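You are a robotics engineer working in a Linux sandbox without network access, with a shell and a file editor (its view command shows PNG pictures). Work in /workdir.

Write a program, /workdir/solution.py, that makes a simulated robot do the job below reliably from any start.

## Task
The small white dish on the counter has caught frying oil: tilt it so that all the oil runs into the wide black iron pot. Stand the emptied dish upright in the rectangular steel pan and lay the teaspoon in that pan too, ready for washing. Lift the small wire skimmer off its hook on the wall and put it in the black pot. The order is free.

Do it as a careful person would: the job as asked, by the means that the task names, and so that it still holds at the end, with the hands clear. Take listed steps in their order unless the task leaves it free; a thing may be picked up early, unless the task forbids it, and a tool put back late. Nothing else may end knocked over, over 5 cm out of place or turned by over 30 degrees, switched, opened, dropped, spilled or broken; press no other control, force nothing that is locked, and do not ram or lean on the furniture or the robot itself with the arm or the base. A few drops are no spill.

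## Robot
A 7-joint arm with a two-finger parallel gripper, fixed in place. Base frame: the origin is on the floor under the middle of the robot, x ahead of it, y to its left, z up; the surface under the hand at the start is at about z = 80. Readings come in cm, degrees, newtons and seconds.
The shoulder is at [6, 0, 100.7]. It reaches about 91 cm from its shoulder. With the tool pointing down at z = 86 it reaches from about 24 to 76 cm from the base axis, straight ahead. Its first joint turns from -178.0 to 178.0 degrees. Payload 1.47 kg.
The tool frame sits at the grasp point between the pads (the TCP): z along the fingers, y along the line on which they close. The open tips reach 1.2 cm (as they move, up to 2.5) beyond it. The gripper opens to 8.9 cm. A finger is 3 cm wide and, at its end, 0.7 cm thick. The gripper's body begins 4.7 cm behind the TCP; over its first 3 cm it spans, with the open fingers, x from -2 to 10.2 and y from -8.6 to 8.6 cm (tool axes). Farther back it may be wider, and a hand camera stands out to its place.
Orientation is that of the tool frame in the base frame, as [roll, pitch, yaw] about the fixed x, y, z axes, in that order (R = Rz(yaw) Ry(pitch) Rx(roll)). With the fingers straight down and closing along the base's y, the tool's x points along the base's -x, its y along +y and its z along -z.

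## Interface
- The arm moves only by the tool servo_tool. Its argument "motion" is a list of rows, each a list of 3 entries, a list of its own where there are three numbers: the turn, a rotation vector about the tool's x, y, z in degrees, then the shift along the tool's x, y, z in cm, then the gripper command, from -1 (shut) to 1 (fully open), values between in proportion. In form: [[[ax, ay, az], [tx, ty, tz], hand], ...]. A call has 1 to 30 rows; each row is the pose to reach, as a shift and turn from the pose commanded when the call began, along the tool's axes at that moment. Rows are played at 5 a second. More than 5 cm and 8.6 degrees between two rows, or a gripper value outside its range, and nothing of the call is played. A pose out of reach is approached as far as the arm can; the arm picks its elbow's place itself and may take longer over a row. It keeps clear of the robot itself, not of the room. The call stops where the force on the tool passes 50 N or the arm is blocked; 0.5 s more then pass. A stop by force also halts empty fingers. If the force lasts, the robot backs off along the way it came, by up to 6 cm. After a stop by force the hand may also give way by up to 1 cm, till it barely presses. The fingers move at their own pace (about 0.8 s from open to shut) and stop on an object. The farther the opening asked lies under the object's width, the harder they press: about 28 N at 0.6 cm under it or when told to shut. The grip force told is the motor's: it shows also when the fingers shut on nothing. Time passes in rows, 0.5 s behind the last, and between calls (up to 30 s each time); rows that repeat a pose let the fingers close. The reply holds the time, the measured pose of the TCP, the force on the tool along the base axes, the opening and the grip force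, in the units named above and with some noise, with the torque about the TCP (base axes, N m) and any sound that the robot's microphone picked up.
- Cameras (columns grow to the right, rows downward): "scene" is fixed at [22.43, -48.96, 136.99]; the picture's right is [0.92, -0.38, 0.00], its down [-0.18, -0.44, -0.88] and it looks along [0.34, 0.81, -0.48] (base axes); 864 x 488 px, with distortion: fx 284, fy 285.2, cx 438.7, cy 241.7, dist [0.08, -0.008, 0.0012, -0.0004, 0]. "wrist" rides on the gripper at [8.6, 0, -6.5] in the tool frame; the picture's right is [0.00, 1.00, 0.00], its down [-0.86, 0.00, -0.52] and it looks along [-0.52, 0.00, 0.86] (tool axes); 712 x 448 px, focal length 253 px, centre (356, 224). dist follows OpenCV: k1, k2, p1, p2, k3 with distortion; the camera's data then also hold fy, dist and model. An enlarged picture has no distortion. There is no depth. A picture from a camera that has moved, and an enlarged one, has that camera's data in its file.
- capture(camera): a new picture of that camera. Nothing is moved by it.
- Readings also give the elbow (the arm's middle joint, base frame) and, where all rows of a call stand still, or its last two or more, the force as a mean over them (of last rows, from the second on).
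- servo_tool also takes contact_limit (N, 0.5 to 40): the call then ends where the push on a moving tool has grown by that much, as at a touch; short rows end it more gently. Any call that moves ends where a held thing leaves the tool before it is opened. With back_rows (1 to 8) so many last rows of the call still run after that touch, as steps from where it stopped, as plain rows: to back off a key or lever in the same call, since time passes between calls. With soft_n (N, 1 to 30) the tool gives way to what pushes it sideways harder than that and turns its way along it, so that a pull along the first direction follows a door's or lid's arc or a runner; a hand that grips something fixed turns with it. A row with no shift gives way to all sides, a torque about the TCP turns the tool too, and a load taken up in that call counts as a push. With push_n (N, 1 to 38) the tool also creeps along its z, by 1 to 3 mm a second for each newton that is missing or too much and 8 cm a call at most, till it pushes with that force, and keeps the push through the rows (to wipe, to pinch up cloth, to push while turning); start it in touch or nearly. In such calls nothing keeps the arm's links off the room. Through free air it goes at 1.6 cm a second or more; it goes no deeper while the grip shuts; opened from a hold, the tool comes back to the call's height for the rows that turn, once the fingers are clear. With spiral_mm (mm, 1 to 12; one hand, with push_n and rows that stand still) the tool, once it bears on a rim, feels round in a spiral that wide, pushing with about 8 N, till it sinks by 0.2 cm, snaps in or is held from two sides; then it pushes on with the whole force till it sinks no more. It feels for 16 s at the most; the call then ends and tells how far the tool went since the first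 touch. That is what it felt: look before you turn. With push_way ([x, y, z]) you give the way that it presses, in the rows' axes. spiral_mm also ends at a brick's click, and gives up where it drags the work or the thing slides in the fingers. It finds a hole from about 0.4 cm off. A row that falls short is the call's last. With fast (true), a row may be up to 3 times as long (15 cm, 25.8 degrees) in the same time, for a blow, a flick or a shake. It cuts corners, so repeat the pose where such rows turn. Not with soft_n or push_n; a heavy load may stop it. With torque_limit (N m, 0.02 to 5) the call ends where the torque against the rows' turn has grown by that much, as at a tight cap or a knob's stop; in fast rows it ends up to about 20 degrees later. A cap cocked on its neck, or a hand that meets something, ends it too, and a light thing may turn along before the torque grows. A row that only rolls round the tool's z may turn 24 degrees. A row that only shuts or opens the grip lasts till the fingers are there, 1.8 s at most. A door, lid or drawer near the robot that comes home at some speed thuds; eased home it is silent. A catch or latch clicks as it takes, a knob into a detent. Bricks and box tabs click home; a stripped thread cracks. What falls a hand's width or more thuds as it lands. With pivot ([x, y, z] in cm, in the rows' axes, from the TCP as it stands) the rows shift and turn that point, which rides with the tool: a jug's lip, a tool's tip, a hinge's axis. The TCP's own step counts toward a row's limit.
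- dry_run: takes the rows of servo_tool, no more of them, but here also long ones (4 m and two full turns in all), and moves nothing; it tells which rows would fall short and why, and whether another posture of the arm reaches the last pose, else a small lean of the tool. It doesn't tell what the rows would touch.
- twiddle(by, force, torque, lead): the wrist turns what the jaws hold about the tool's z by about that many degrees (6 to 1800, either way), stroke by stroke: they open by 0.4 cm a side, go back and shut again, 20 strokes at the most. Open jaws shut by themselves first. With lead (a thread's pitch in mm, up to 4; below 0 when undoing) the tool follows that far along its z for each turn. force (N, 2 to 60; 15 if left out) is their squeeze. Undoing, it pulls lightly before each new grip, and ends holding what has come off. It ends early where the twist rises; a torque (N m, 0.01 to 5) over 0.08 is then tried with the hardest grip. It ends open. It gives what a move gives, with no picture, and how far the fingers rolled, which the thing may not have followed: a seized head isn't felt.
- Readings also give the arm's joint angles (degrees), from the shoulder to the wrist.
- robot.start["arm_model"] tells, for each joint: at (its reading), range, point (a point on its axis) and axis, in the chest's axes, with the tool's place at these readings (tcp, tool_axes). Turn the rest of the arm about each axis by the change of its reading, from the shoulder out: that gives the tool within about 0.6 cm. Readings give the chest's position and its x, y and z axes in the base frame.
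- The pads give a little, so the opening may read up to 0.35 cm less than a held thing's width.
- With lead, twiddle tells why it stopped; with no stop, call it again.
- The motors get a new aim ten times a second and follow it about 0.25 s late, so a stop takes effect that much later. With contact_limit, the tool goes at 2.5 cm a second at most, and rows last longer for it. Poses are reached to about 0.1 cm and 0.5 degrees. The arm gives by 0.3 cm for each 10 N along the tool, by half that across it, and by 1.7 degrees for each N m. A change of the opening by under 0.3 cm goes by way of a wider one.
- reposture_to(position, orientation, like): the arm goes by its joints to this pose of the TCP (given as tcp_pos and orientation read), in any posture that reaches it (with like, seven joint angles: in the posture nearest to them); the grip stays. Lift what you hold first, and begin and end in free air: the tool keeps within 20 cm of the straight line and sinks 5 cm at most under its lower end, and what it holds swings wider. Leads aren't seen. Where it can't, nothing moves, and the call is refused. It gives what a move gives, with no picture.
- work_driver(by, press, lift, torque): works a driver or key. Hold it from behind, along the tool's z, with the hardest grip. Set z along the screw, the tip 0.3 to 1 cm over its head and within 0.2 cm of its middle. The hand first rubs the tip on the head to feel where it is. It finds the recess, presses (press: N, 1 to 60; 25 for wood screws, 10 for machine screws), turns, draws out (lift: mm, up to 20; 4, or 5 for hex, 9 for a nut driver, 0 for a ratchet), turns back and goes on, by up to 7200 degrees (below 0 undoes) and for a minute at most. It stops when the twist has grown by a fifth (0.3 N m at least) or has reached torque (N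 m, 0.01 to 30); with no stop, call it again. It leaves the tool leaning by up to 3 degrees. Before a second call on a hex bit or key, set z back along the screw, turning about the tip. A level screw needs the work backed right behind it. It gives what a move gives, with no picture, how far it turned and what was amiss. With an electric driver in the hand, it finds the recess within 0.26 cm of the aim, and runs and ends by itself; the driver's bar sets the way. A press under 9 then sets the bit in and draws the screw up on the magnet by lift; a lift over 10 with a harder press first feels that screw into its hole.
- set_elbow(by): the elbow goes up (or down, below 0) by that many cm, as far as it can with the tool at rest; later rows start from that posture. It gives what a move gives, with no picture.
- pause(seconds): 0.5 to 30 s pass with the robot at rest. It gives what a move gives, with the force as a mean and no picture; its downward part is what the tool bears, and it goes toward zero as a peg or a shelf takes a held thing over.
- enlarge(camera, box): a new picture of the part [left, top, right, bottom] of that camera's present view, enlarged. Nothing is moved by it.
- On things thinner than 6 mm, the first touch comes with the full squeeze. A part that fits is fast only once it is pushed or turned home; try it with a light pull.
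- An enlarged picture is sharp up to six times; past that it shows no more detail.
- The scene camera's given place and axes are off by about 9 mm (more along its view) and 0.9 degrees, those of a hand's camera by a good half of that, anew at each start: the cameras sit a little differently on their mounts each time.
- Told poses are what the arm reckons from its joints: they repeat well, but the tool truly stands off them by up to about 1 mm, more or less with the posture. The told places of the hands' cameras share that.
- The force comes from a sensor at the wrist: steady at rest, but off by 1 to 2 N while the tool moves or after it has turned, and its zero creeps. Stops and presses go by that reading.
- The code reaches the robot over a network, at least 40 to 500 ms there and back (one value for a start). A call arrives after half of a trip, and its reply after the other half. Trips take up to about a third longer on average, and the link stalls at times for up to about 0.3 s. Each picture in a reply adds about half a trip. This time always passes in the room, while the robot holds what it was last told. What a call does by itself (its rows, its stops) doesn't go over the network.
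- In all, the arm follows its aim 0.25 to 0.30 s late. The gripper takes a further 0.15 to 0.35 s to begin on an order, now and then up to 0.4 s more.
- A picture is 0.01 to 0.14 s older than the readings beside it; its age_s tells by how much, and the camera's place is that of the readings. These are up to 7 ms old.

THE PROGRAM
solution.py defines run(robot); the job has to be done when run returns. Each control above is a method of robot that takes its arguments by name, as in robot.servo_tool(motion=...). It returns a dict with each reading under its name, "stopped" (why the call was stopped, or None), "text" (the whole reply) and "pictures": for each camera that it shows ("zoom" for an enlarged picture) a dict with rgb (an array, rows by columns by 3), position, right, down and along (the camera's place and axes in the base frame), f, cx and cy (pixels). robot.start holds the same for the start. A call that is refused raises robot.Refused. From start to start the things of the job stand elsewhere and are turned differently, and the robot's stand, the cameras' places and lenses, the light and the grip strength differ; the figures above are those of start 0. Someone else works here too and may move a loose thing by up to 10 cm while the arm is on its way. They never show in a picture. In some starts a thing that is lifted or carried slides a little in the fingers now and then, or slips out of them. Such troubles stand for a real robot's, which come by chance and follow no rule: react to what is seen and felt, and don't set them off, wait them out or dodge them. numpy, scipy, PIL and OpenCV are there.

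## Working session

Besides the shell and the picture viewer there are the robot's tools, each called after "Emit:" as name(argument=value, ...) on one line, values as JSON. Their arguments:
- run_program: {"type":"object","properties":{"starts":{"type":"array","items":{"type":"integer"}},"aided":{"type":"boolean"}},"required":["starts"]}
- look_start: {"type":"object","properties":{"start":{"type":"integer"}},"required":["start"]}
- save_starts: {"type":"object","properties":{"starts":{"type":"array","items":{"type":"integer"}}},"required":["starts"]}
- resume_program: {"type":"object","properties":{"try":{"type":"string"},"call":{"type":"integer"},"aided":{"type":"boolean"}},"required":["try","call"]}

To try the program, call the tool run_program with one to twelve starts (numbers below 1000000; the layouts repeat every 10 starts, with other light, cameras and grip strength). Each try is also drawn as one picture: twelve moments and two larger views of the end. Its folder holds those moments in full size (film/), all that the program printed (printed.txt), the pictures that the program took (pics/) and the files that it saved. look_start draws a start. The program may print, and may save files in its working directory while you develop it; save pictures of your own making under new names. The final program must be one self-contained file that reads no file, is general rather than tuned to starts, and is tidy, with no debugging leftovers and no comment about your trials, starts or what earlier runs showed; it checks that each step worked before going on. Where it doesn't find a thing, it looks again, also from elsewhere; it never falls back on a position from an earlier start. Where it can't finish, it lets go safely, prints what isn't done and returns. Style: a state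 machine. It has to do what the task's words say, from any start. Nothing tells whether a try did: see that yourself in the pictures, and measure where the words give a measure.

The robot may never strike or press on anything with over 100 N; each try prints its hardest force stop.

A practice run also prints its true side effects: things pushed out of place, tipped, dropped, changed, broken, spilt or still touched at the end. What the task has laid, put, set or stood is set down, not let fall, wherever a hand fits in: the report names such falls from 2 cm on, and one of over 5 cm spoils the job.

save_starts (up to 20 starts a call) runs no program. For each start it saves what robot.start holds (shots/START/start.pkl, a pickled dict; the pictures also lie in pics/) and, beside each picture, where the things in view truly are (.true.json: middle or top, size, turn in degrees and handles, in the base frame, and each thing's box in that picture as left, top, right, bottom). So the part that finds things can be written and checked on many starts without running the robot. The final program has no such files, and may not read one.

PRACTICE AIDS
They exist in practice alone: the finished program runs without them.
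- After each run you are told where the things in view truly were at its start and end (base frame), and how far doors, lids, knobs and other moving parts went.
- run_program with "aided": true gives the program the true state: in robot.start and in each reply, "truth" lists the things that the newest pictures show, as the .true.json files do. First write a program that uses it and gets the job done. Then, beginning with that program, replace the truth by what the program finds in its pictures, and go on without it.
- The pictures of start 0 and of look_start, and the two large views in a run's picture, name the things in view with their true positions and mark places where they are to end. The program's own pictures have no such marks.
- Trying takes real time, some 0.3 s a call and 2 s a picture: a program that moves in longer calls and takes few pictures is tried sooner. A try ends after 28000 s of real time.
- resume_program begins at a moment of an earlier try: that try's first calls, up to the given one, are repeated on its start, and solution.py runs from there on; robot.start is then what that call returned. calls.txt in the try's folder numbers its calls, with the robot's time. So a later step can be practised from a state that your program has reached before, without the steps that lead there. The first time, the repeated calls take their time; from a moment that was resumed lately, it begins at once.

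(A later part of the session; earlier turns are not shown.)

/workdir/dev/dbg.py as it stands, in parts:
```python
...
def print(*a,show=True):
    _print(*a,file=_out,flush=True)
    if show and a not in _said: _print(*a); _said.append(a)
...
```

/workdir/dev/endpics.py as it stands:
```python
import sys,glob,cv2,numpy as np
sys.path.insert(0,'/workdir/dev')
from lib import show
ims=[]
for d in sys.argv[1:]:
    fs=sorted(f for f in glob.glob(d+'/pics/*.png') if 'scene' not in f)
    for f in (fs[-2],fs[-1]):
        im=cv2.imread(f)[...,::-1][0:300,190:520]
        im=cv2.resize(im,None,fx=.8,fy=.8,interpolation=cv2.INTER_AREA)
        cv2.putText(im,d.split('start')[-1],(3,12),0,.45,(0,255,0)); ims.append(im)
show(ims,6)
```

View /tmp/m.png

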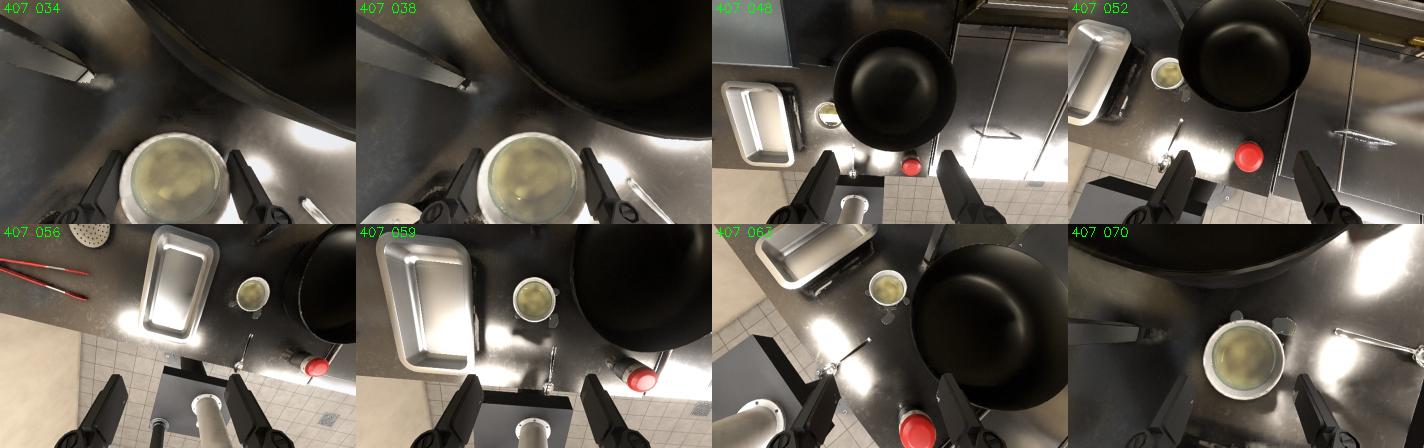

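Emit:
run_program(starts=[500,501,502,503,504,505,506,507,508,509])

```text
start 500: the program ran to its end; ended at 291 s after 146 calls; force stops 0; side effects: none; picture: runs/028_start500/film.png
truly, at the start (base frame, cm): dip dish middle [47.0, 20.0, 81.5], turned -90.0 degrees; iron pot middle [60.5, 2.5, 84.8], turned 0.0 degrees; steel pan middle [41.8, 39.0, 82.0], turned -25.0 degrees; teaspoon middle [31.8, 12.1, 80.7], turned -10.0 degrees; small skimmer middle [84.1, 25.0, 130.6], turned -90.0 degrees; dial middle [32.0, -6.0, 84.8], turned to 0.0 degrees (shut 0.0, open 355.0); kitchen timer middle [32.0, -6.0, 81.7], turned -90.0 degrees
truly, at the end (base frame, cm): dip dish middle [36.2, 41.8, 81.9], turned 24.0 degrees; iron pot middle [60.5, 2.5, 84.8], turned 0.0 degrees; steel pan middle [41.8, 39.0, 82.0], turned -25.0 degrees; teaspoon middle [45.0, 37.5, 81.1], turned 10.0 degrees; small skimmer middle [61.2, 2.6, 84.9], turned -75.0 degrees; dial middle [32.0, -6.0, 84.8], turned to 0.0 degrees (shut 0.0, open 355.0); kitchen timer middle [32.0, -6.0, 81.7], turned -90.0 degrees
truly, parts that move: dial turns from 0 (shut) to 355 (open) degrees: 0 at the start, 0 to 0 on the way, 0 at the end; left fryer power button slides from 0 (shut) to 4 (open) mm: -0 at the start, -0 to -0 on the way, -0 at the end
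All steps are done.

start 501: the program ran to its end; ended at 279 s after 145 calls; force stops 0; side effects: none; picture: runs/028_start501/film.png
truly, at the start (base frame, cm): dip dish middle [35.3, -0.8, 81.5], turned 5.0 degrees; iron pot middle [62.2, -4.7, 84.8], turned 156.0 degrees; steel pan middle [51.8, 31.2, 82.0], turned 90.0 degrees; teaspoon middle [26.0, 21.9, 80.7], turned -70.0 degrees; small skimmer middle [84.1, 15.0, 130.6], turned -90.0 degrees; dial middle [32.0, -16.0, 84.8], turned to 0.0 degrees (shut 0.0, open 355.0)
truly, at the end (base frame, cm): dip dish middle [51.6, 38.1, 81.9], turned -164.0 degrees; iron pot middle [62.2, -4.7, 84.8], turned 156.0 degrees; steel pan middle [51.8, 31.2, 82.0], turned 90.0 degrees; teaspoon middle [51.3, 27.8, 81.1], turned -60.0 degrees; small skimmer middle [62.9, -4.4, 84.8], turned -89.0 degrees; dial middle [32.0, -16.0, 84.8], turned to 0.0 degrees (shut 0.0, open 355.0); kitchen timer middle [32.0, -16.0, 81.7], turned -90.0 degrees
truly, parts that move: dial turns from 0 (shut) to 355 (open) degrees: 0 at the start, 0 to 0 on the way, 0 at the end; left fryer power button slides from 0 (shut) to 4 (open) mm: -0 at the start, -0 to -0 on the way, -0 at the end; left fryer thermostat turns from 0 (shut) to 270 (open) degrees: 0 at the start, 0 to 0 on the way, 0 at the end
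All steps are done.

start 502: the program ran to its end; ended at 289 s after 146 calls; force stops 0; side effects: none; picture: runs/028_start502/film.png
truly, at the start (base frame, cm): dip dish middle [27.2, 7.3, 81.5], turned -126.0 degrees; iron pot middle [60.5, -2.5, 84.8], turned 0.0 degrees; steel pan middle [48.9, 37.6, 82.0], turned -13.0 degrees; teaspoon middle [28.2, 21.7, 80.7], turned 107.0 degrees; small skimmer middle [84.1, 20.0, 130.6], turned -90.0 degrees; dial middle [32.0, -11.0, 84.8], turned to 0.0 degrees (shut 0.0, open 355.0); kitchen timer middle [32.0, -11.0, 81.7], turned -90.0 degrees
truly, at the end (base frame, cm): dip dish middle [42.7, 39.2, 81.9], turned -6.0 degrees; iron pot middle [60.5, -2.5, 84.8], turned 0.0 degrees; steel pan middle [48.9, 37.6, 82.0], turned -13.0 degrees; teaspoon middle [52.2, 36.8, 81.1], turned 130.0 degrees; small skimmer middle [61.2, -2.5, 84.8], turned -89.0 degrees; dial middle [32.0, -11.0, 84.8], turned to 0.0 degrees (shut 0.0, open 355.0); kitchen timer middle [32.0, -11.0, 81.7], turned -90.0 degrees
truly, parts that move: dial turns from 0 (shut) to 355 (open) degrees: 0 at the start, 0 to 0 on the way, 0 at the end; left fryer power button slides from 0 (shut) to 4 (open) mm: -0 at the start, -0 to -0 on the way, -0 at the end
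All steps are done.

start 503: the program ran to its end; ended at 270 s after 147 calls; force stops 0; side effects: none; picture: runs/028_start503/film.png
truly, at the start (base frame, cm): dip dish middle [47.0, 5.0, 81.5], turned -90.0 degrees; iron pot middle [60.5, -12.5, 84.8], turned 0.0 degrees; steel pan middle [37.6, 24.6, 82.0], turned -1.0 degrees; teaspoon middle [28.4, -3.9, 80.7], turned 20.0 degrees; small skimmer middle [84.1, 10.0, 130.6], turned -90.0 degrees; dial middle [32.0, -21.0, 84.8], turned to 0.0 degrees (shut 0.0, open 355.0)
truly, at the end (base frame, cm): dip dish middle [44.4, 24.5, 81.9], turned 95.0 degrees; iron pot middle [60.5, -12.5, 84.8], turned 0.0 degrees; steel pan middle [37.6, 24.6, 82.0], turned -1.0 degrees; teaspoon middle [34.2, 24.7, 81.1], turned 34.0 degrees; small skimmer middle [61.2, -12.8, 85.0], turned -105.0 degrees; dial middle [32.0, -21.0, 84.8], turned to 0.0 degrees (shut 0.0, open 355.0)
truly, parts that move: dial turns from 0 (shut) to 355 (open) degrees: 0 at the start, 0 to 0 on the way, 0 at the end
All steps are done.

start 504: the program ran to its end; ended at 324 s after 175 calls; force stops 0; side effects: none; picture: runs/028_start504/film.png
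truly, at the start (base frame, cm): dip dish middle [47.0, 10.0, 81.5], turned -90.0 degrees; iron pot middle [60.5, -7.5, 84.8], turned 0.0 degrees; steel pan middle [34.8, 30.2, 82.0], turned 39.0 degrees; teaspoon middle [30.2, 2.9, 80.7], turned -170.0 degrees; small skimmer middle [84.1, 15.0, 130.6], turned -90.0 degrees; dial middle [32.0, -16.0, 84.8], turned to 0.0 degrees (shut 0.0, open 355.0)
truly, at the end (base frame, cm): dip dish middle [38.8, 33.4, 81.9], turned 106.0 degrees; iron pot middle [60.5, -7.5, 84.8], turned 0.0 degrees; steel pan middle [34.8, 30.2, 82.0], turned 40.0 degrees; teaspoon middle [31.8, 27.6, 81.1], turned -105.0 degrees; small skimmer middle [61.2, -7.6, 84.8], turned -90.0 degrees; dial middle [32.0, -16.0, 84.8], turned to 0.0 degrees (shut 0.0, open 355.0); kitchen timer middle [32.0, -16.0, 81.7], turned -90.0 degrees
truly, parts that move: dial turns from 0 (shut) to 355 (open) degrees: 0 at the start, 0 to 0 on the way, 0 at the end
PICK_SPOON: the spoon is not where it was
All steps are done.

start 505: the program ran to its end; ended at 374 s after 171 calls; force stops 0; side effects: none; picture: runs/028_start505/film.png
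truly, at the start (base frame, cm): dip dish middle [58.7, 8.4, 81.5], turned 104.0 degrees; iron pot middle [65.5, -12.5, 84.8], turned 0.0 degrees; steel pan middle [49.5, 29.7, 82.0], turned -3.0 degrees; teaspoon middle [33.6, -7.7, 80.7], turned 79.0 degrees; small skimmer middle [89.1, 10.0, 130.6], turned -90.0 degrees
truly, at the end (base frame, cm): dip dish middle [43.2, 30.0, 81.9], turned 135.0 degrees; iron pot middle [65.5, -12.5, 84.8], turned 0.0 degrees; steel pan middle [49.5, 29.7, 82.0], turned -3.0 degrees; teaspoon middle [52.7, 29.6, 81.1], turned 37.0 degrees; small skimmer middle [66.3, -12.8, 85.0], turned -105.0 degrees; dial middle [37.0, -21.0, 84.8], turned to 0.0 degrees (shut 0.0, open 355.0)
truly, parts that move: dial turns from 0 (shut) to 355 (open) degrees: 0 at the start, 0 to 0 on the way, 0 at the end; left fryer power button slides from 0 (shut) to 4 (open) mm: -0 at the start, -0 to -0 on the way, -0 at the end; left fryer thermostat turns from 0 (shut) to 270 (open) degrees: 0 at the start, 0 to 0 on the way, 0 at the end
PICK_SPOON: the spoon is not where it was
All steps are done.

start 506: the program ran to its end; ended at 316 s after 147 calls; force stops 0; side effects: none; picture: runs/028_start506/film.png
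truly, at the start (base frame, cm): dip dish middle [40.8, -12.8, 81.5], turned 8.0 degrees; iron pot middle [41.0, -44.5, 84.8], turned -45.0 degrees; steel pan middle [51.9, 3.5, 82.0], turned 145.0 degrees; teaspoon middle [29.5, -19.7, 80.7], turned 176.0 degrees; small skimmer middle [73.6, -45.4, 130.6], turned -135.0 degrees
truly, at the end (base frame, cm): dip dish middle [46.7, 7.4, 81.9], turned 18.0 degrees; iron pot middle [41.0, -44.5, 84.8], turned -45.0 degrees; steel pan middle [51.9, 3.5, 82.0], turned 145.0 degrees; teaspoon middle [55.3, 1.3, 81.1], turned -179.0 degrees; small skimmer middle [41.5, -44.9, 84.7], turned -134.0 degrees; dial middle [14.8, -30.4, 84.8], turned to 0.0 degrees (shut 0.0, open 355.0); kitchen timer middle [14.8, -30.4, 81.7], turned -135.0 degrees
truly, parts that move: dial turns from 0 (shut) to 355 (open) degrees: 0 at the start, 0 to 0 on the way, 0 at the end
All steps are done.

start 507: the program ran to its end; ended at 269 s after 149 calls; force stops 0; side effects: none; picture: runs/028_start507/film.png
truly, at the start (base frame, cm): dip dish middle [52.0, 5.0, 81.5], turned -90.0 degrees; iron pot middle [65.5, -12.5, 84.8], turned 0.0 degrees; steel pan middle [46.7, 23.9, 82.0], turned 0.0 degrees; teaspoon middle [34.2, -1.8, 80.7], turned 179.0 degrees; small skimmer middle [89.1, 10.0, 130.6], turned -90.0 degrees; dial middle [37.0, -21.0, 84.8], turned to 0.0 degrees (shut 0.0, open 355.0)
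truly, at the end (base frame, cm): dip dish middle [53.0, 23.8, 81.9], turned -27.0 degrees; iron pot middle [60.2, -11.1, 84.8], turned 1.0 degrees; steel pan middle [46.7, 23.9, 82.0], turned 0.0 degrees; teaspoon middle [43.3, 24.4, 81.1], turned -150.0 degrees; small skimmer middle [61.1, -11.1, 84.9], turned -90.0 degrees; dial middle [37.0, -21.0, 84.8], turned to 0.0 degrees (shut 0.0, open 355.0)
truly, parts that move: dial turns from 0 (shut) to 355 (open) degrees: 0 at the start, 0 to 0 on the way, 0 at the end; left fryer power button slides from 0 (shut) to 4 (open) mm: -0 at the start, -0 to -0 on the way, -0 at the end
All steps are done.

start 508: the program ran to its end; ended at 263 s after 146 calls; force stops 0; side effects: none; picture: runs/028_start508/film.png
truly, at the start (base frame, cm): dip dish middle [47.0, 15.0, 81.5], turned -90.0 degrees; iron pot middle [60.5, -2.5, 84.8], turned 0.0 degrees; steel pan middle [35.0, 32.1, 82.0], turned -171.0 degrees; teaspoon middle [31.6, 9.8, 80.7], turned -147.0 degrees; small skimmer middle [84.1, 20.0, 130.6], turned -90.0 degrees; dial middle [32.0, -11.0, 84.8], turned to 0.0 degrees (shut 0.0, open 355.0)
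truly, at the end (base frame, cm): dip dish middle [41.5, 33.2, 81.9], turned 90.0 degrees; iron pot middle [60.5, -2.5, 84.8], turned 0.0 degrees; steel pan middle [35.0, 32.1, 82.0], turned -171.0 degrees; teaspoon middle [32.2, 31.7, 81.1], turned -134.0 degrees; small skimmer middle [61.1, -2.4, 84.7], turned -90.0 degrees; dial middle [32.0, -11.0, 84.8], turned to 0.0 degrees (shut 0.0, open 355.0); kitchen timer middle [32.0, -11.0, 81.7], turned -90.0 degrees
truly, parts that move: dial turns from 0 (shut) to 355 (open) degrees: 0 at the start, 0 to 0 on the way, 0 at the end; left fryer power button slides from 0 (shut) to 4 (open) mm: -0 at the start, -0 to -0 on the way, -0 at the end
All steps are done.

start 509: the program ran to its end; ended at 282 s after 146 calls; force stops 0; side effects: none; picture: runs/028_start509/film.png
truly, at the start (base frame, cm): dip dish middle [55.9, 25.4, 81.5], turned -2.0 degrees; iron pot middle [60.5, -7.5, 84.8], turned 0.0 degrees; steel pan middle [35.7, 26.7, 82.0], turned 5.0 degrees; teaspoon middle [36.5, 8.2, 80.7], turned 60.0 degrees; small skimmer middle [84.1, 15.0, 130.6], turned -90.0 degrees; dial middle [32.0, -16.0, 84.8], turned to 0.0 degrees (shut 0.0, open 355.0)
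truly, at the end (base frame, cm): dip dish middle [42.2, 27.2, 81.9], turned -140.0 degrees; iron pot middle [60.5, -7.5, 84.8], turned 0.0 degrees; steel pan middle [35.7, 26.7, 82.0], turned 5.0 degrees; teaspoon middle [31.9, 26.4, 81.1], turned 40.0 degrees; small skimmer middle [61.2, -7.6, 84.8], turned -90.0 degrees; dial middle [32.0, -16.0, 84.8], turned to 0.0 degrees (shut 0.0, open 355.0); kitchen timer middle [32.0, -16.0, 81.7], turned -90.0 degrees
truly, parts that move: dial turns from 0 (shut) to 355 (open) degrees: 0 at the start, 0 to 0 on the way, 0 at the end
All steps are done.
```

Emit:
run_program(starts=[60010,70121,80232,90343,100454,110565,120676,130787,140898,150909])

```text
start 60010: the program ran to its end; ended at 356 s after 171 calls; force stops 0; side effects: none; picture: runs/029_start60010/film.png
truly, at the start (base frame, cm): dip dish middle [47.0, 20.0, 81.5], turned -90.0 degrees; iron pot middle [60.5, 2.5, 84.8], turned 0.0 degrees; steel pan middle [41.8, 39.0, 82.0], turned -25.0 degrees; teaspoon middle [31.8, 12.1, 80.7], turned -10.0 degrees; small skimmer middle [84.1, 25.0, 130.6], turned -90.0 degrees; dial middle [32.0, -6.0, 84.8], turned to 0.0 degrees (shut 0.0, open 355.0); kitchen timer middle [32.0, -6.0, 81.7], turned -90.0 degrees
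truly, at the end (base frame, cm): dip dish middle [35.9, 41.7, 81.9], turned 24.0 degrees; iron pot middle [60.5, 2.5, 84.8], turned 0.0 degrees; steel pan middle [41.8, 39.0, 82.0], turned -25.0 degrees; teaspoon middle [45.5, 37.2, 81.1], turned -173.0 degrees; small skimmer middle [61.0, 2.8, 84.8], turned -74.0 degrees; dial middle [32.0, -6.0, 84.8], turned to 0.0 degrees (shut 0.0, open 355.0); kitchen timer middle [32.0, -6.0, 81.7], turned -90.0 degrees
truly, parts that move: dial turns from 0 (shut) to 355 (open) degrees: 0 at the start, 0 to 0 on the way, 0 at the end; left fryer power button slides from 0 (shut) to 4 (open) mm: -0 at the start, -0 to -0 on the way, -0 at the end
PICK_SPOON: the spoon is not where it was
All steps are done.

start 70121: the program ran to its end; ended at 283 s after 145 calls; force stops 0; side effects: none; picture: runs/029_start70121/film.png
truly, at the start (base frame, cm): dip dish middle [35.3, -0.8, 81.5], turned 5.0 degrees; iron pot middle [62.2, -4.7, 84.8], turned 156.0 degrees; steel pan middle [51.8, 31.2, 82.0], turned 90.0 degrees; teaspoon middle [26.0, 21.9, 80.7], turned -70.0 degrees; small skimmer middle [84.1, 15.0, 130.6], turned -90.0 degrees; dial middle [32.0, -16.0, 84.8], turned to 0.0 degrees (shut 0.0, open 355.0)
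truly, at the end (base frame, cm): dip dish middle [51.8, 24.8, 81.9], turned -43.0 degrees; iron pot middle [62.2, -4.7, 84.8], turned 156.0 degrees; steel pan middle [51.8, 31.2, 82.0], turned 90.0 degrees; teaspoon middle [51.9, 35.3, 81.1], turned -55.0 degrees; small skimmer middle [62.9, -4.8, 84.8], turned -90.0 degrees; dial middle [32.0, -16.0, 84.8], turned to 0.0 degrees (shut 0.0, open 355.0); kitchen timer middle [32.0, -16.0, 81.7], turned -90.0 degrees
truly, parts that move: dial turns from 0 (shut) to 355 (open) degrees: 0 at the start, 0 to 0 on the way, 0 at the end
All steps are done.

start 80232: the program ran to its end; ended at 319 s after 146 calls; force stops 0; side effects: none; picture: runs/029_start80232/film.png
truly, at the start (base frame, cm): dip dish middle [27.2, 7.3, 81.5], turned -126.0 degrees; iron pot middle [60.5, -2.5, 84.8], turned 0.0 degrees; steel pan middle [48.9, 37.6, 82.0], turned -13.0 degrees; teaspoon middle [28.2, 21.7, 80.7], turned 107.0 degrees; small skimmer middle [84.1, 20.0, 130.6], turned -90.0 degrees; dial middle [32.0, -11.0, 84.8], turned to 0.0 degrees (shut 0.0, open 355.0); kitchen timer middle [32.0, -11.0, 81.7], turned -90.0 degrees
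truly, at the end (base frame, cm): dip dish middle [42.8, 39.2, 81.9], turned -5.0 degrees; iron pot middle [60.5, -2.5, 84.8], turned 0.0 degrees; steel pan middle [48.9, 37.6, 82.0], turned -13.0 degrees; teaspoon middle [52.2, 36.9, 81.1], turned 131.0 degrees; small skimmer middle [61.1, -2.4, 84.7], turned -90.0 degrees; dial middle [32.0, -11.0, 84.8], turned to 0.0 degrees (shut 0.0, open 355.0); kitchen timer middle [32.0, -11.0, 81.7], turned -90.0 degrees
truly, parts that move: dial turns from 0 (shut) to 355 (open) degrees: 0 at the start, 0 to 0 on the way, 0 at the end; left fryer power button slides from 0 (shut) to 4 (open) mm: -0 at the start, -0 to -0 on the way, -0 at the end
All steps are done.

start 90343: the program ran to its end; ended at 272 s after 147 calls; force stops 0; side effects: none; picture: runs/029_start90343/film.png
truly, at the start (base frame, cm): dip dish middle [47.0, 5.0, 81.5], turned -90.0 degrees; iron pot middle [60.5, -12.5, 84.8], turned 0.0 degrees; steel pan middle [37.6, 24.6, 82.0], turned -1.0 degrees; teaspoon middle [28.4, -3.9, 80.7], turned 20.0 degrees; small skimmer middle [84.1, 10.0, 130.6], turned -90.0 degrees; dial middle [32.0, -21.0, 84.8], turned to 0.0 degrees (shut 0.0, open 355.0)
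truly, at the end (base frame, cm): dip dish middle [43.9, 24.6, 81.9], turned 93.0 degrees; iron pot middle [60.5, -12.5, 84.8], turned 0.0 degrees; steel pan middle [37.6, 24.6, 82.0], turned -1.0 degrees; teaspoon middle [33.7, 25.0, 81.1], turned 34.0 degrees; small skimmer middle [61.2, -12.5, 85.0], turned -105.0 degrees; dial middle [32.0, -21.0, 84.8], turned to 0.0 degrees (shut 0.0, open 355.0)
truly, parts that move: dial turns from 0 (shut) to 355 (open) degrees: 0 at the start, 0 to 0 on the way, 0 at the end
All steps are done.

start 100454: the program ran to its end; ended at 287 s after 150 calls; force stops 0; side effects: none; picture: runs/029_start100454/film.png
truly, at the start (base frame, cm): dip dish middle [47.0, 10.0, 81.5], turned -90.0 degrees; iron pot middle [60.5, -7.5, 84.8], turned 0.0 degrees; steel pan middle [34.8, 30.2, 82.0], turned 39.0 degrees; teaspoon middle [30.2, 2.9, 80.7], turned -170.0 degrees; small skimmer middle [84.1, 15.0, 130.6], turned -90.0 degrees; dial middle [32.0, -16.0, 84.8], turned to 0.0 degrees (shut 0.0, open 355.0)
truly, at the end (base frame, cm): dip dish middle [38.8, 33.4, 81.9], turned 106.0 degrees; iron pot middle [60.5, -7.5, 84.8], turned 0.0 degrees; steel pan middle [34.8, 30.2, 82.0], turned 40.0 degrees; teaspoon middle [31.8, 28.1, 81.1], turned -104.0 degrees; small skimmer middle [61.1, -7.5, 84.7], turned -90.0 degrees; dial middle [32.0, -16.0, 84.8], turned to 0.0 degrees (shut 0.0, open 355.0); kitchen timer middle [32.0, -16.0, 81.7], turned -90.0 degrees
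truly, parts that move: dial turns from 0 (shut) to 355 (open) degrees: 0 at the start, 0 to 0 on the way, 0 at the end; left fryer power button slides from 0 (shut) to 4 (open) mm: -0 at the start, -0 to -0 on the way, -0 at the end
All steps are done.

start 110565: the program ran to its end; ended at 323 s after 146 calls; force stops 0; side effects: none; picture: runs/029_start110565/film.png
truly, at the start (base frame, cm): dip dish middle [58.7, 8.4, 81.5], turned 104.0 degrees; iron pot middle [65.5, -12.5, 84.8], turned 0.0 degrees; steel pan middle [49.5, 29.7, 82.0], turned -3.0 degrees; teaspoon middle [33.6, -7.7, 80.7], turned 79.0 degrees; small skimmer middle [89.1, 10.0, 130.6], turned -90.0 degrees
truly, at the end (base frame, cm): dip dish middle [43.1, 30.1, 81.9], turned 145.0 degrees; iron pot middle [65.5, -12.5, 84.8], turned 0.0 degrees; steel pan middle [49.5, 29.7, 82.0], turned -3.0 degrees; teaspoon middle [52.7, 29.4, 81.1], turned 34.0 degrees; small skimmer middle [66.4, -12.8, 85.2], turned -105.0 degrees; dial middle [37.0, -21.0, 84.8], turned to 0.0 degrees (shut 0.0, open 355.0)
truly, parts that move: dial turns from 0 (shut) to 355 (open) degrees: 0 at the start, 0 to 0 on the way, 0 at the end; left fryer power button slides from 0 (shut) to 4 (open) mm: -0 at the start, -0 to -0 on the way, -0 at the end; left fryer thermostat turns from 0 (shut) to 270 (open) degrees: 0 at the start, 0 to 0 on the way, 0 at the end
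All steps are done.

start 120676: the program ran to its end; ended at 284 s after 147 calls; force stops 0; side effects: none; picture: runs/029_start120676/film.png
truly, at the start (base frame, cm): dip dish middle [40.8, -12.8, 81.5], turned 8.0 degrees; iron pot middle [41.0, -44.5, 84.8], turned -45.0 degrees; steel pan middle [51.9, 3.5, 82.0], turned 145.0 degrees; teaspoon middle [29.5, -19.7, 80.7], turned 176.0 degrees; small skimmer middle [73.6, -45.4, 130.6], turned -135.0 degrees
truly, at the end (base frame, cm): dip dish middle [46.7, 7.3, 81.9], turned 19.0 degrees; iron pot middle [41.0, -44.5, 84.8], turned -45.0 degrees; steel pan middle [51.9, 3.5, 82.0], turned 145.0 degrees; teaspoon middle [55.0, 1.3, 81.1], turned -180.0 degrees; small skimmer middle [41.5, -45.1, 84.8], turned -135.0 degrees; dial middle [14.8, -30.4, 84.8], turned to 0.0 degrees (shut 0.0, open 355.0); kitchen timer middle [14.8, -30.4, 81.7], turned -135.0 degrees
truly, parts that move: dial turns from 0 (shut) to 355 (open) degrees: 0 at the start, 0 to 0 on the way, 0 at the end
All steps are done.

start 130787: the program ran to its end; ended at 321 s after 146 calls; force stops 0; side effects: none; picture: runs/029_start130787/film.png
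truly, at the start (base frame, cm): dip dish middle [52.0, 5.0, 81.5], turned -90.0 degrees; iron pot middle [65.5, -12.5, 84.8], turned 0.0 degrees; steel pan middle [46.7, 23.9, 82.0], turned 0.0 degrees; teaspoon middle [34.2, -1.8, 80.7], turned 179.0 degrees; small skimmer middle [89.1, 10.0, 130.6], turned -90.0 degrees; dial middle [37.0, -21.0, 84.8], turned to 0.0 degrees (shut 0.0, open 355.0)
truly, at the end (base frame, cm): dip dish middle [40.3, 23.8, 81.9], turned -77.0 degrees; iron pot middle [65.5, -12.5, 84.8], turned 0.0 degrees; steel pan middle [46.7, 23.9, 82.0], turned 0.0 degrees; teaspoon middle [50.7, 23.9, 81.1], turned -144.0 degrees; small skimmer middle [66.2, -12.7, 85.0], turned -105.0 degrees; dial middle [37.0, -21.0, 84.8], turned to 0.0 degrees (shut 0.0, open 355.0)
truly, parts that move: dial turns from 0 (shut) to 355 (open) degrees: 0 at the start, 0 to 0 on the way, 0 at the end; left fryer power button slides from 0 (shut) to 4 (open) mm: -0 at the start, -0 to -0 on the way, -0 at the end
All steps are done.

start 140898: the program ran to its end; ended at 319 s after 177 calls; force stops 0; side effects: none; picture: runs/029_start140898/film.png
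truly, at the start (base frame, cm): dip dish middle [47.0, 15.0, 81.5], turned -90.0 degrees; iron pot middle [60.5, -2.5, 84.8], turned 0.0 degrees; steel pan middle [35.0, 32.1, 82.0], turned -171.0 degrees; teaspoon middle [31.6, 9.8, 80.7], turned -147.0 degrees; small skimmer middle [84.1, 20.0, 130.6], turned -90.0 degrees; dial middle [32.0, -11.0, 84.8], turned to 0.0 degrees (shut 0.0, open 355.0)
truly, at the end (base frame, cm): dip dish middle [41.3, 33.3, 81.9], turned 30.0 degrees; iron pot middle [60.5, -2.5, 84.8], turned 0.0 degrees; steel pan middle [35.0, 32.1, 82.0], turned -171.0 degrees; teaspoon middle [31.9, 31.9, 81.1], turned -133.0 degrees; small skimmer middle [61.6, -2.2, 85.0], turned -90.0 degrees; dial middle [32.0, -11.0, 84.8], turned to 0.0 degrees (shut 0.0, open 355.0); kitchen timer middle [32.0, -11.0, 81.7], turned -90.0 degrees
truly, parts that move: dial turns from 0 (shut) to 355 (open) degrees: 0 at the start, 0 to 0 on the way, 0 at the end; left fryer power button slides from 0 (shut) to 4 (open) mm: -0 at the start, -0 to -0 on the way, -0 at the end
SURVEY: the shelf and the counter's edges are not to be seen
All steps are done.

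start 150909: the program ran to its end; ended at 346 s after 173 calls; force stops 0; side effects: none; picture: runs/029_start150909/film.png
truly, at the start (base frame, cm): dip dish middle [55.9, 25.4, 81.5], turned -2.0 degrees; iron pot middle [60.5, -7.5, 84.8], turned 0.0 degrees; steel pan middle [35.7, 26.7, 82.0], turned 5.0 degrees; teaspoon middle [36.5, 8.2, 80.7], turned 60.0 degrees; small skimmer middle [84.1, 15.0, 130.6], turned -90.0 degrees; dial middle [32.0, -16.0, 84.8], turned to 0.0 degrees (shut 0.0, open 355.0)
truly, at the end (base frame, cm): dip dish middle [42.0, 27.3, 81.9], turned -140.0 degrees; iron pot middle [60.5, -7.5, 84.8], turned 0.0 degrees; steel pan middle [35.7, 26.7, 82.0], turned 5.0 degrees; teaspoon middle [31.8, 26.5, 81.1], turned 42.0 degrees; small skimmer middle [61.4, -7.5, 84.9], turned -90.0 degrees; dial middle [32.0, -16.0, 84.8], turned to 0.0 degrees (shut 0.0, open 355.0); kitchen timer middle [32.0, -16.0, 81.7], turned -90.0 degrees
truly, parts that move: dial turns from 0 (shut) to 355 (open) degrees: 0 at the start, 0 to 0 on the way, 0 at the end
PICK_SPOON: the spoon is not where it was
All steps are done.
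```

```bash
cd /workdir; sed -i 's/for f in (fs\[-2\],fs\[-1\])/for f in (fs[-3],fs[-1])/; s/fx=.8,fy=.8/fx=.58,fy=.58/; s/show(ims,6)/show(ims,8)/' dev/endpics.py; python3 dev/endpics.py runs/028_start* runs/029_start*; md5sum solution.py runs/029_start60010/solution.py
```

```text
22096c6ed00634edd62de3f629005d7d  solution.py
22096c6ed00634edd62de3f629005d7d  runs/029_start60010/solution.py
```

View /tmp/m.png

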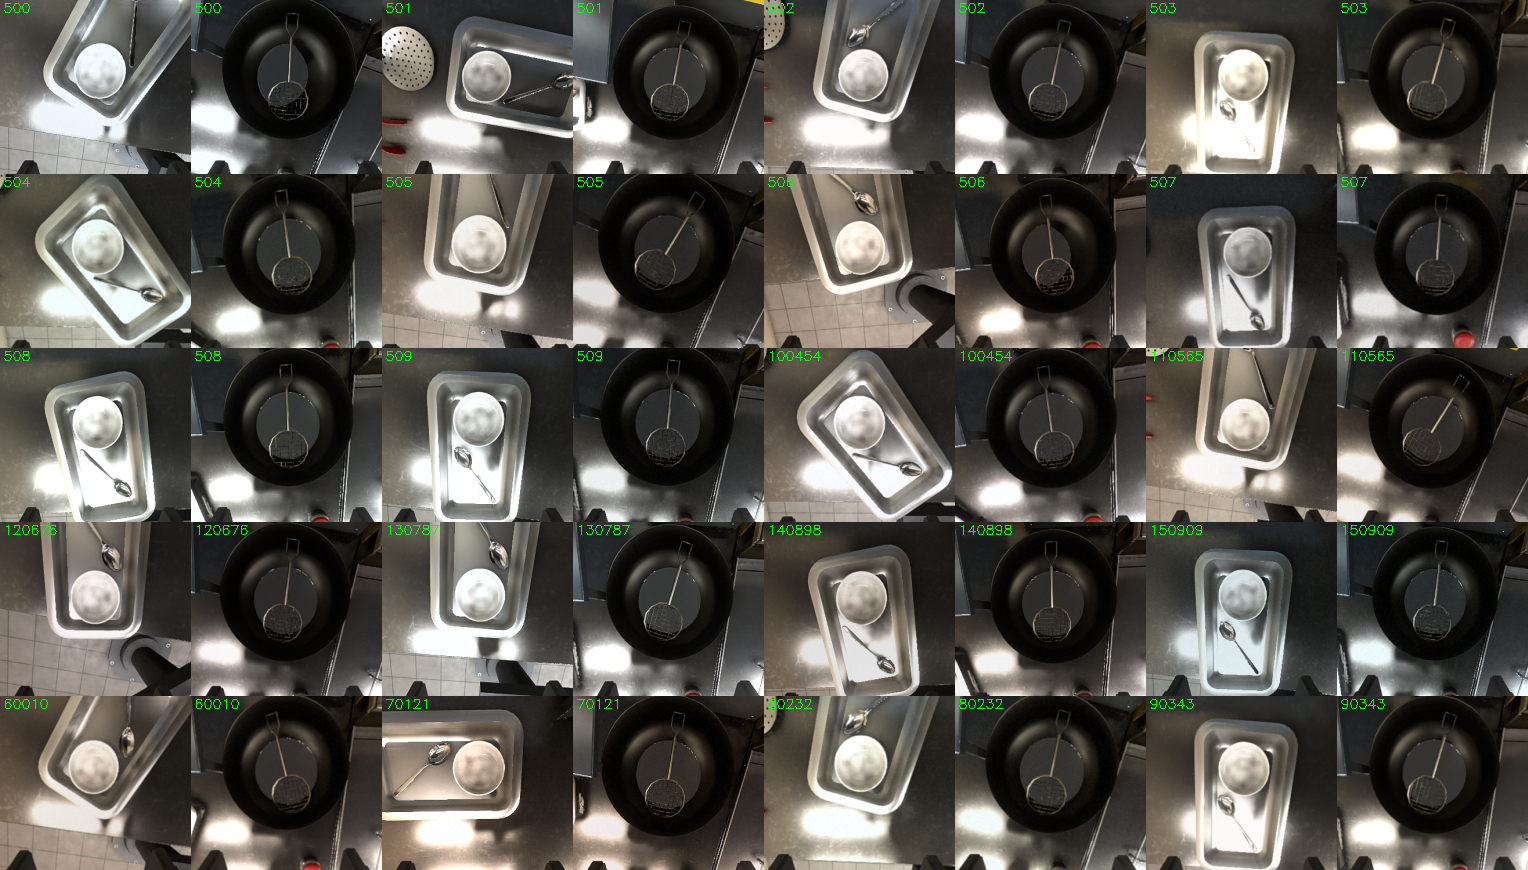

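```bash
cd /workdir && md5sum solution.py && wc -l solution.py && python3 -c "import ast;t=ast.parse(open('solution.py').read());print('parses; run defined:', any(getattr(n,'name','')=='run' for n in t.body))" && grep -nE "open\(|truth|pickle|imwrite|\.save\(" solution.py; grep -nE "^(import|from) " solution.py
```

```text
22096c6ed00634edd62de3f629005d7d  solution.py
1509 solution.py
parses; run defined: True
9:import collections
10:import contextlib
11:import dataclasses
12:import enum
13:import functools
14:import itertools
16:import cv2
17:import numpy as np
18:from scipy.optimize import least_squares, minimize
19:from scipy.spatial.transform import Rotation
```

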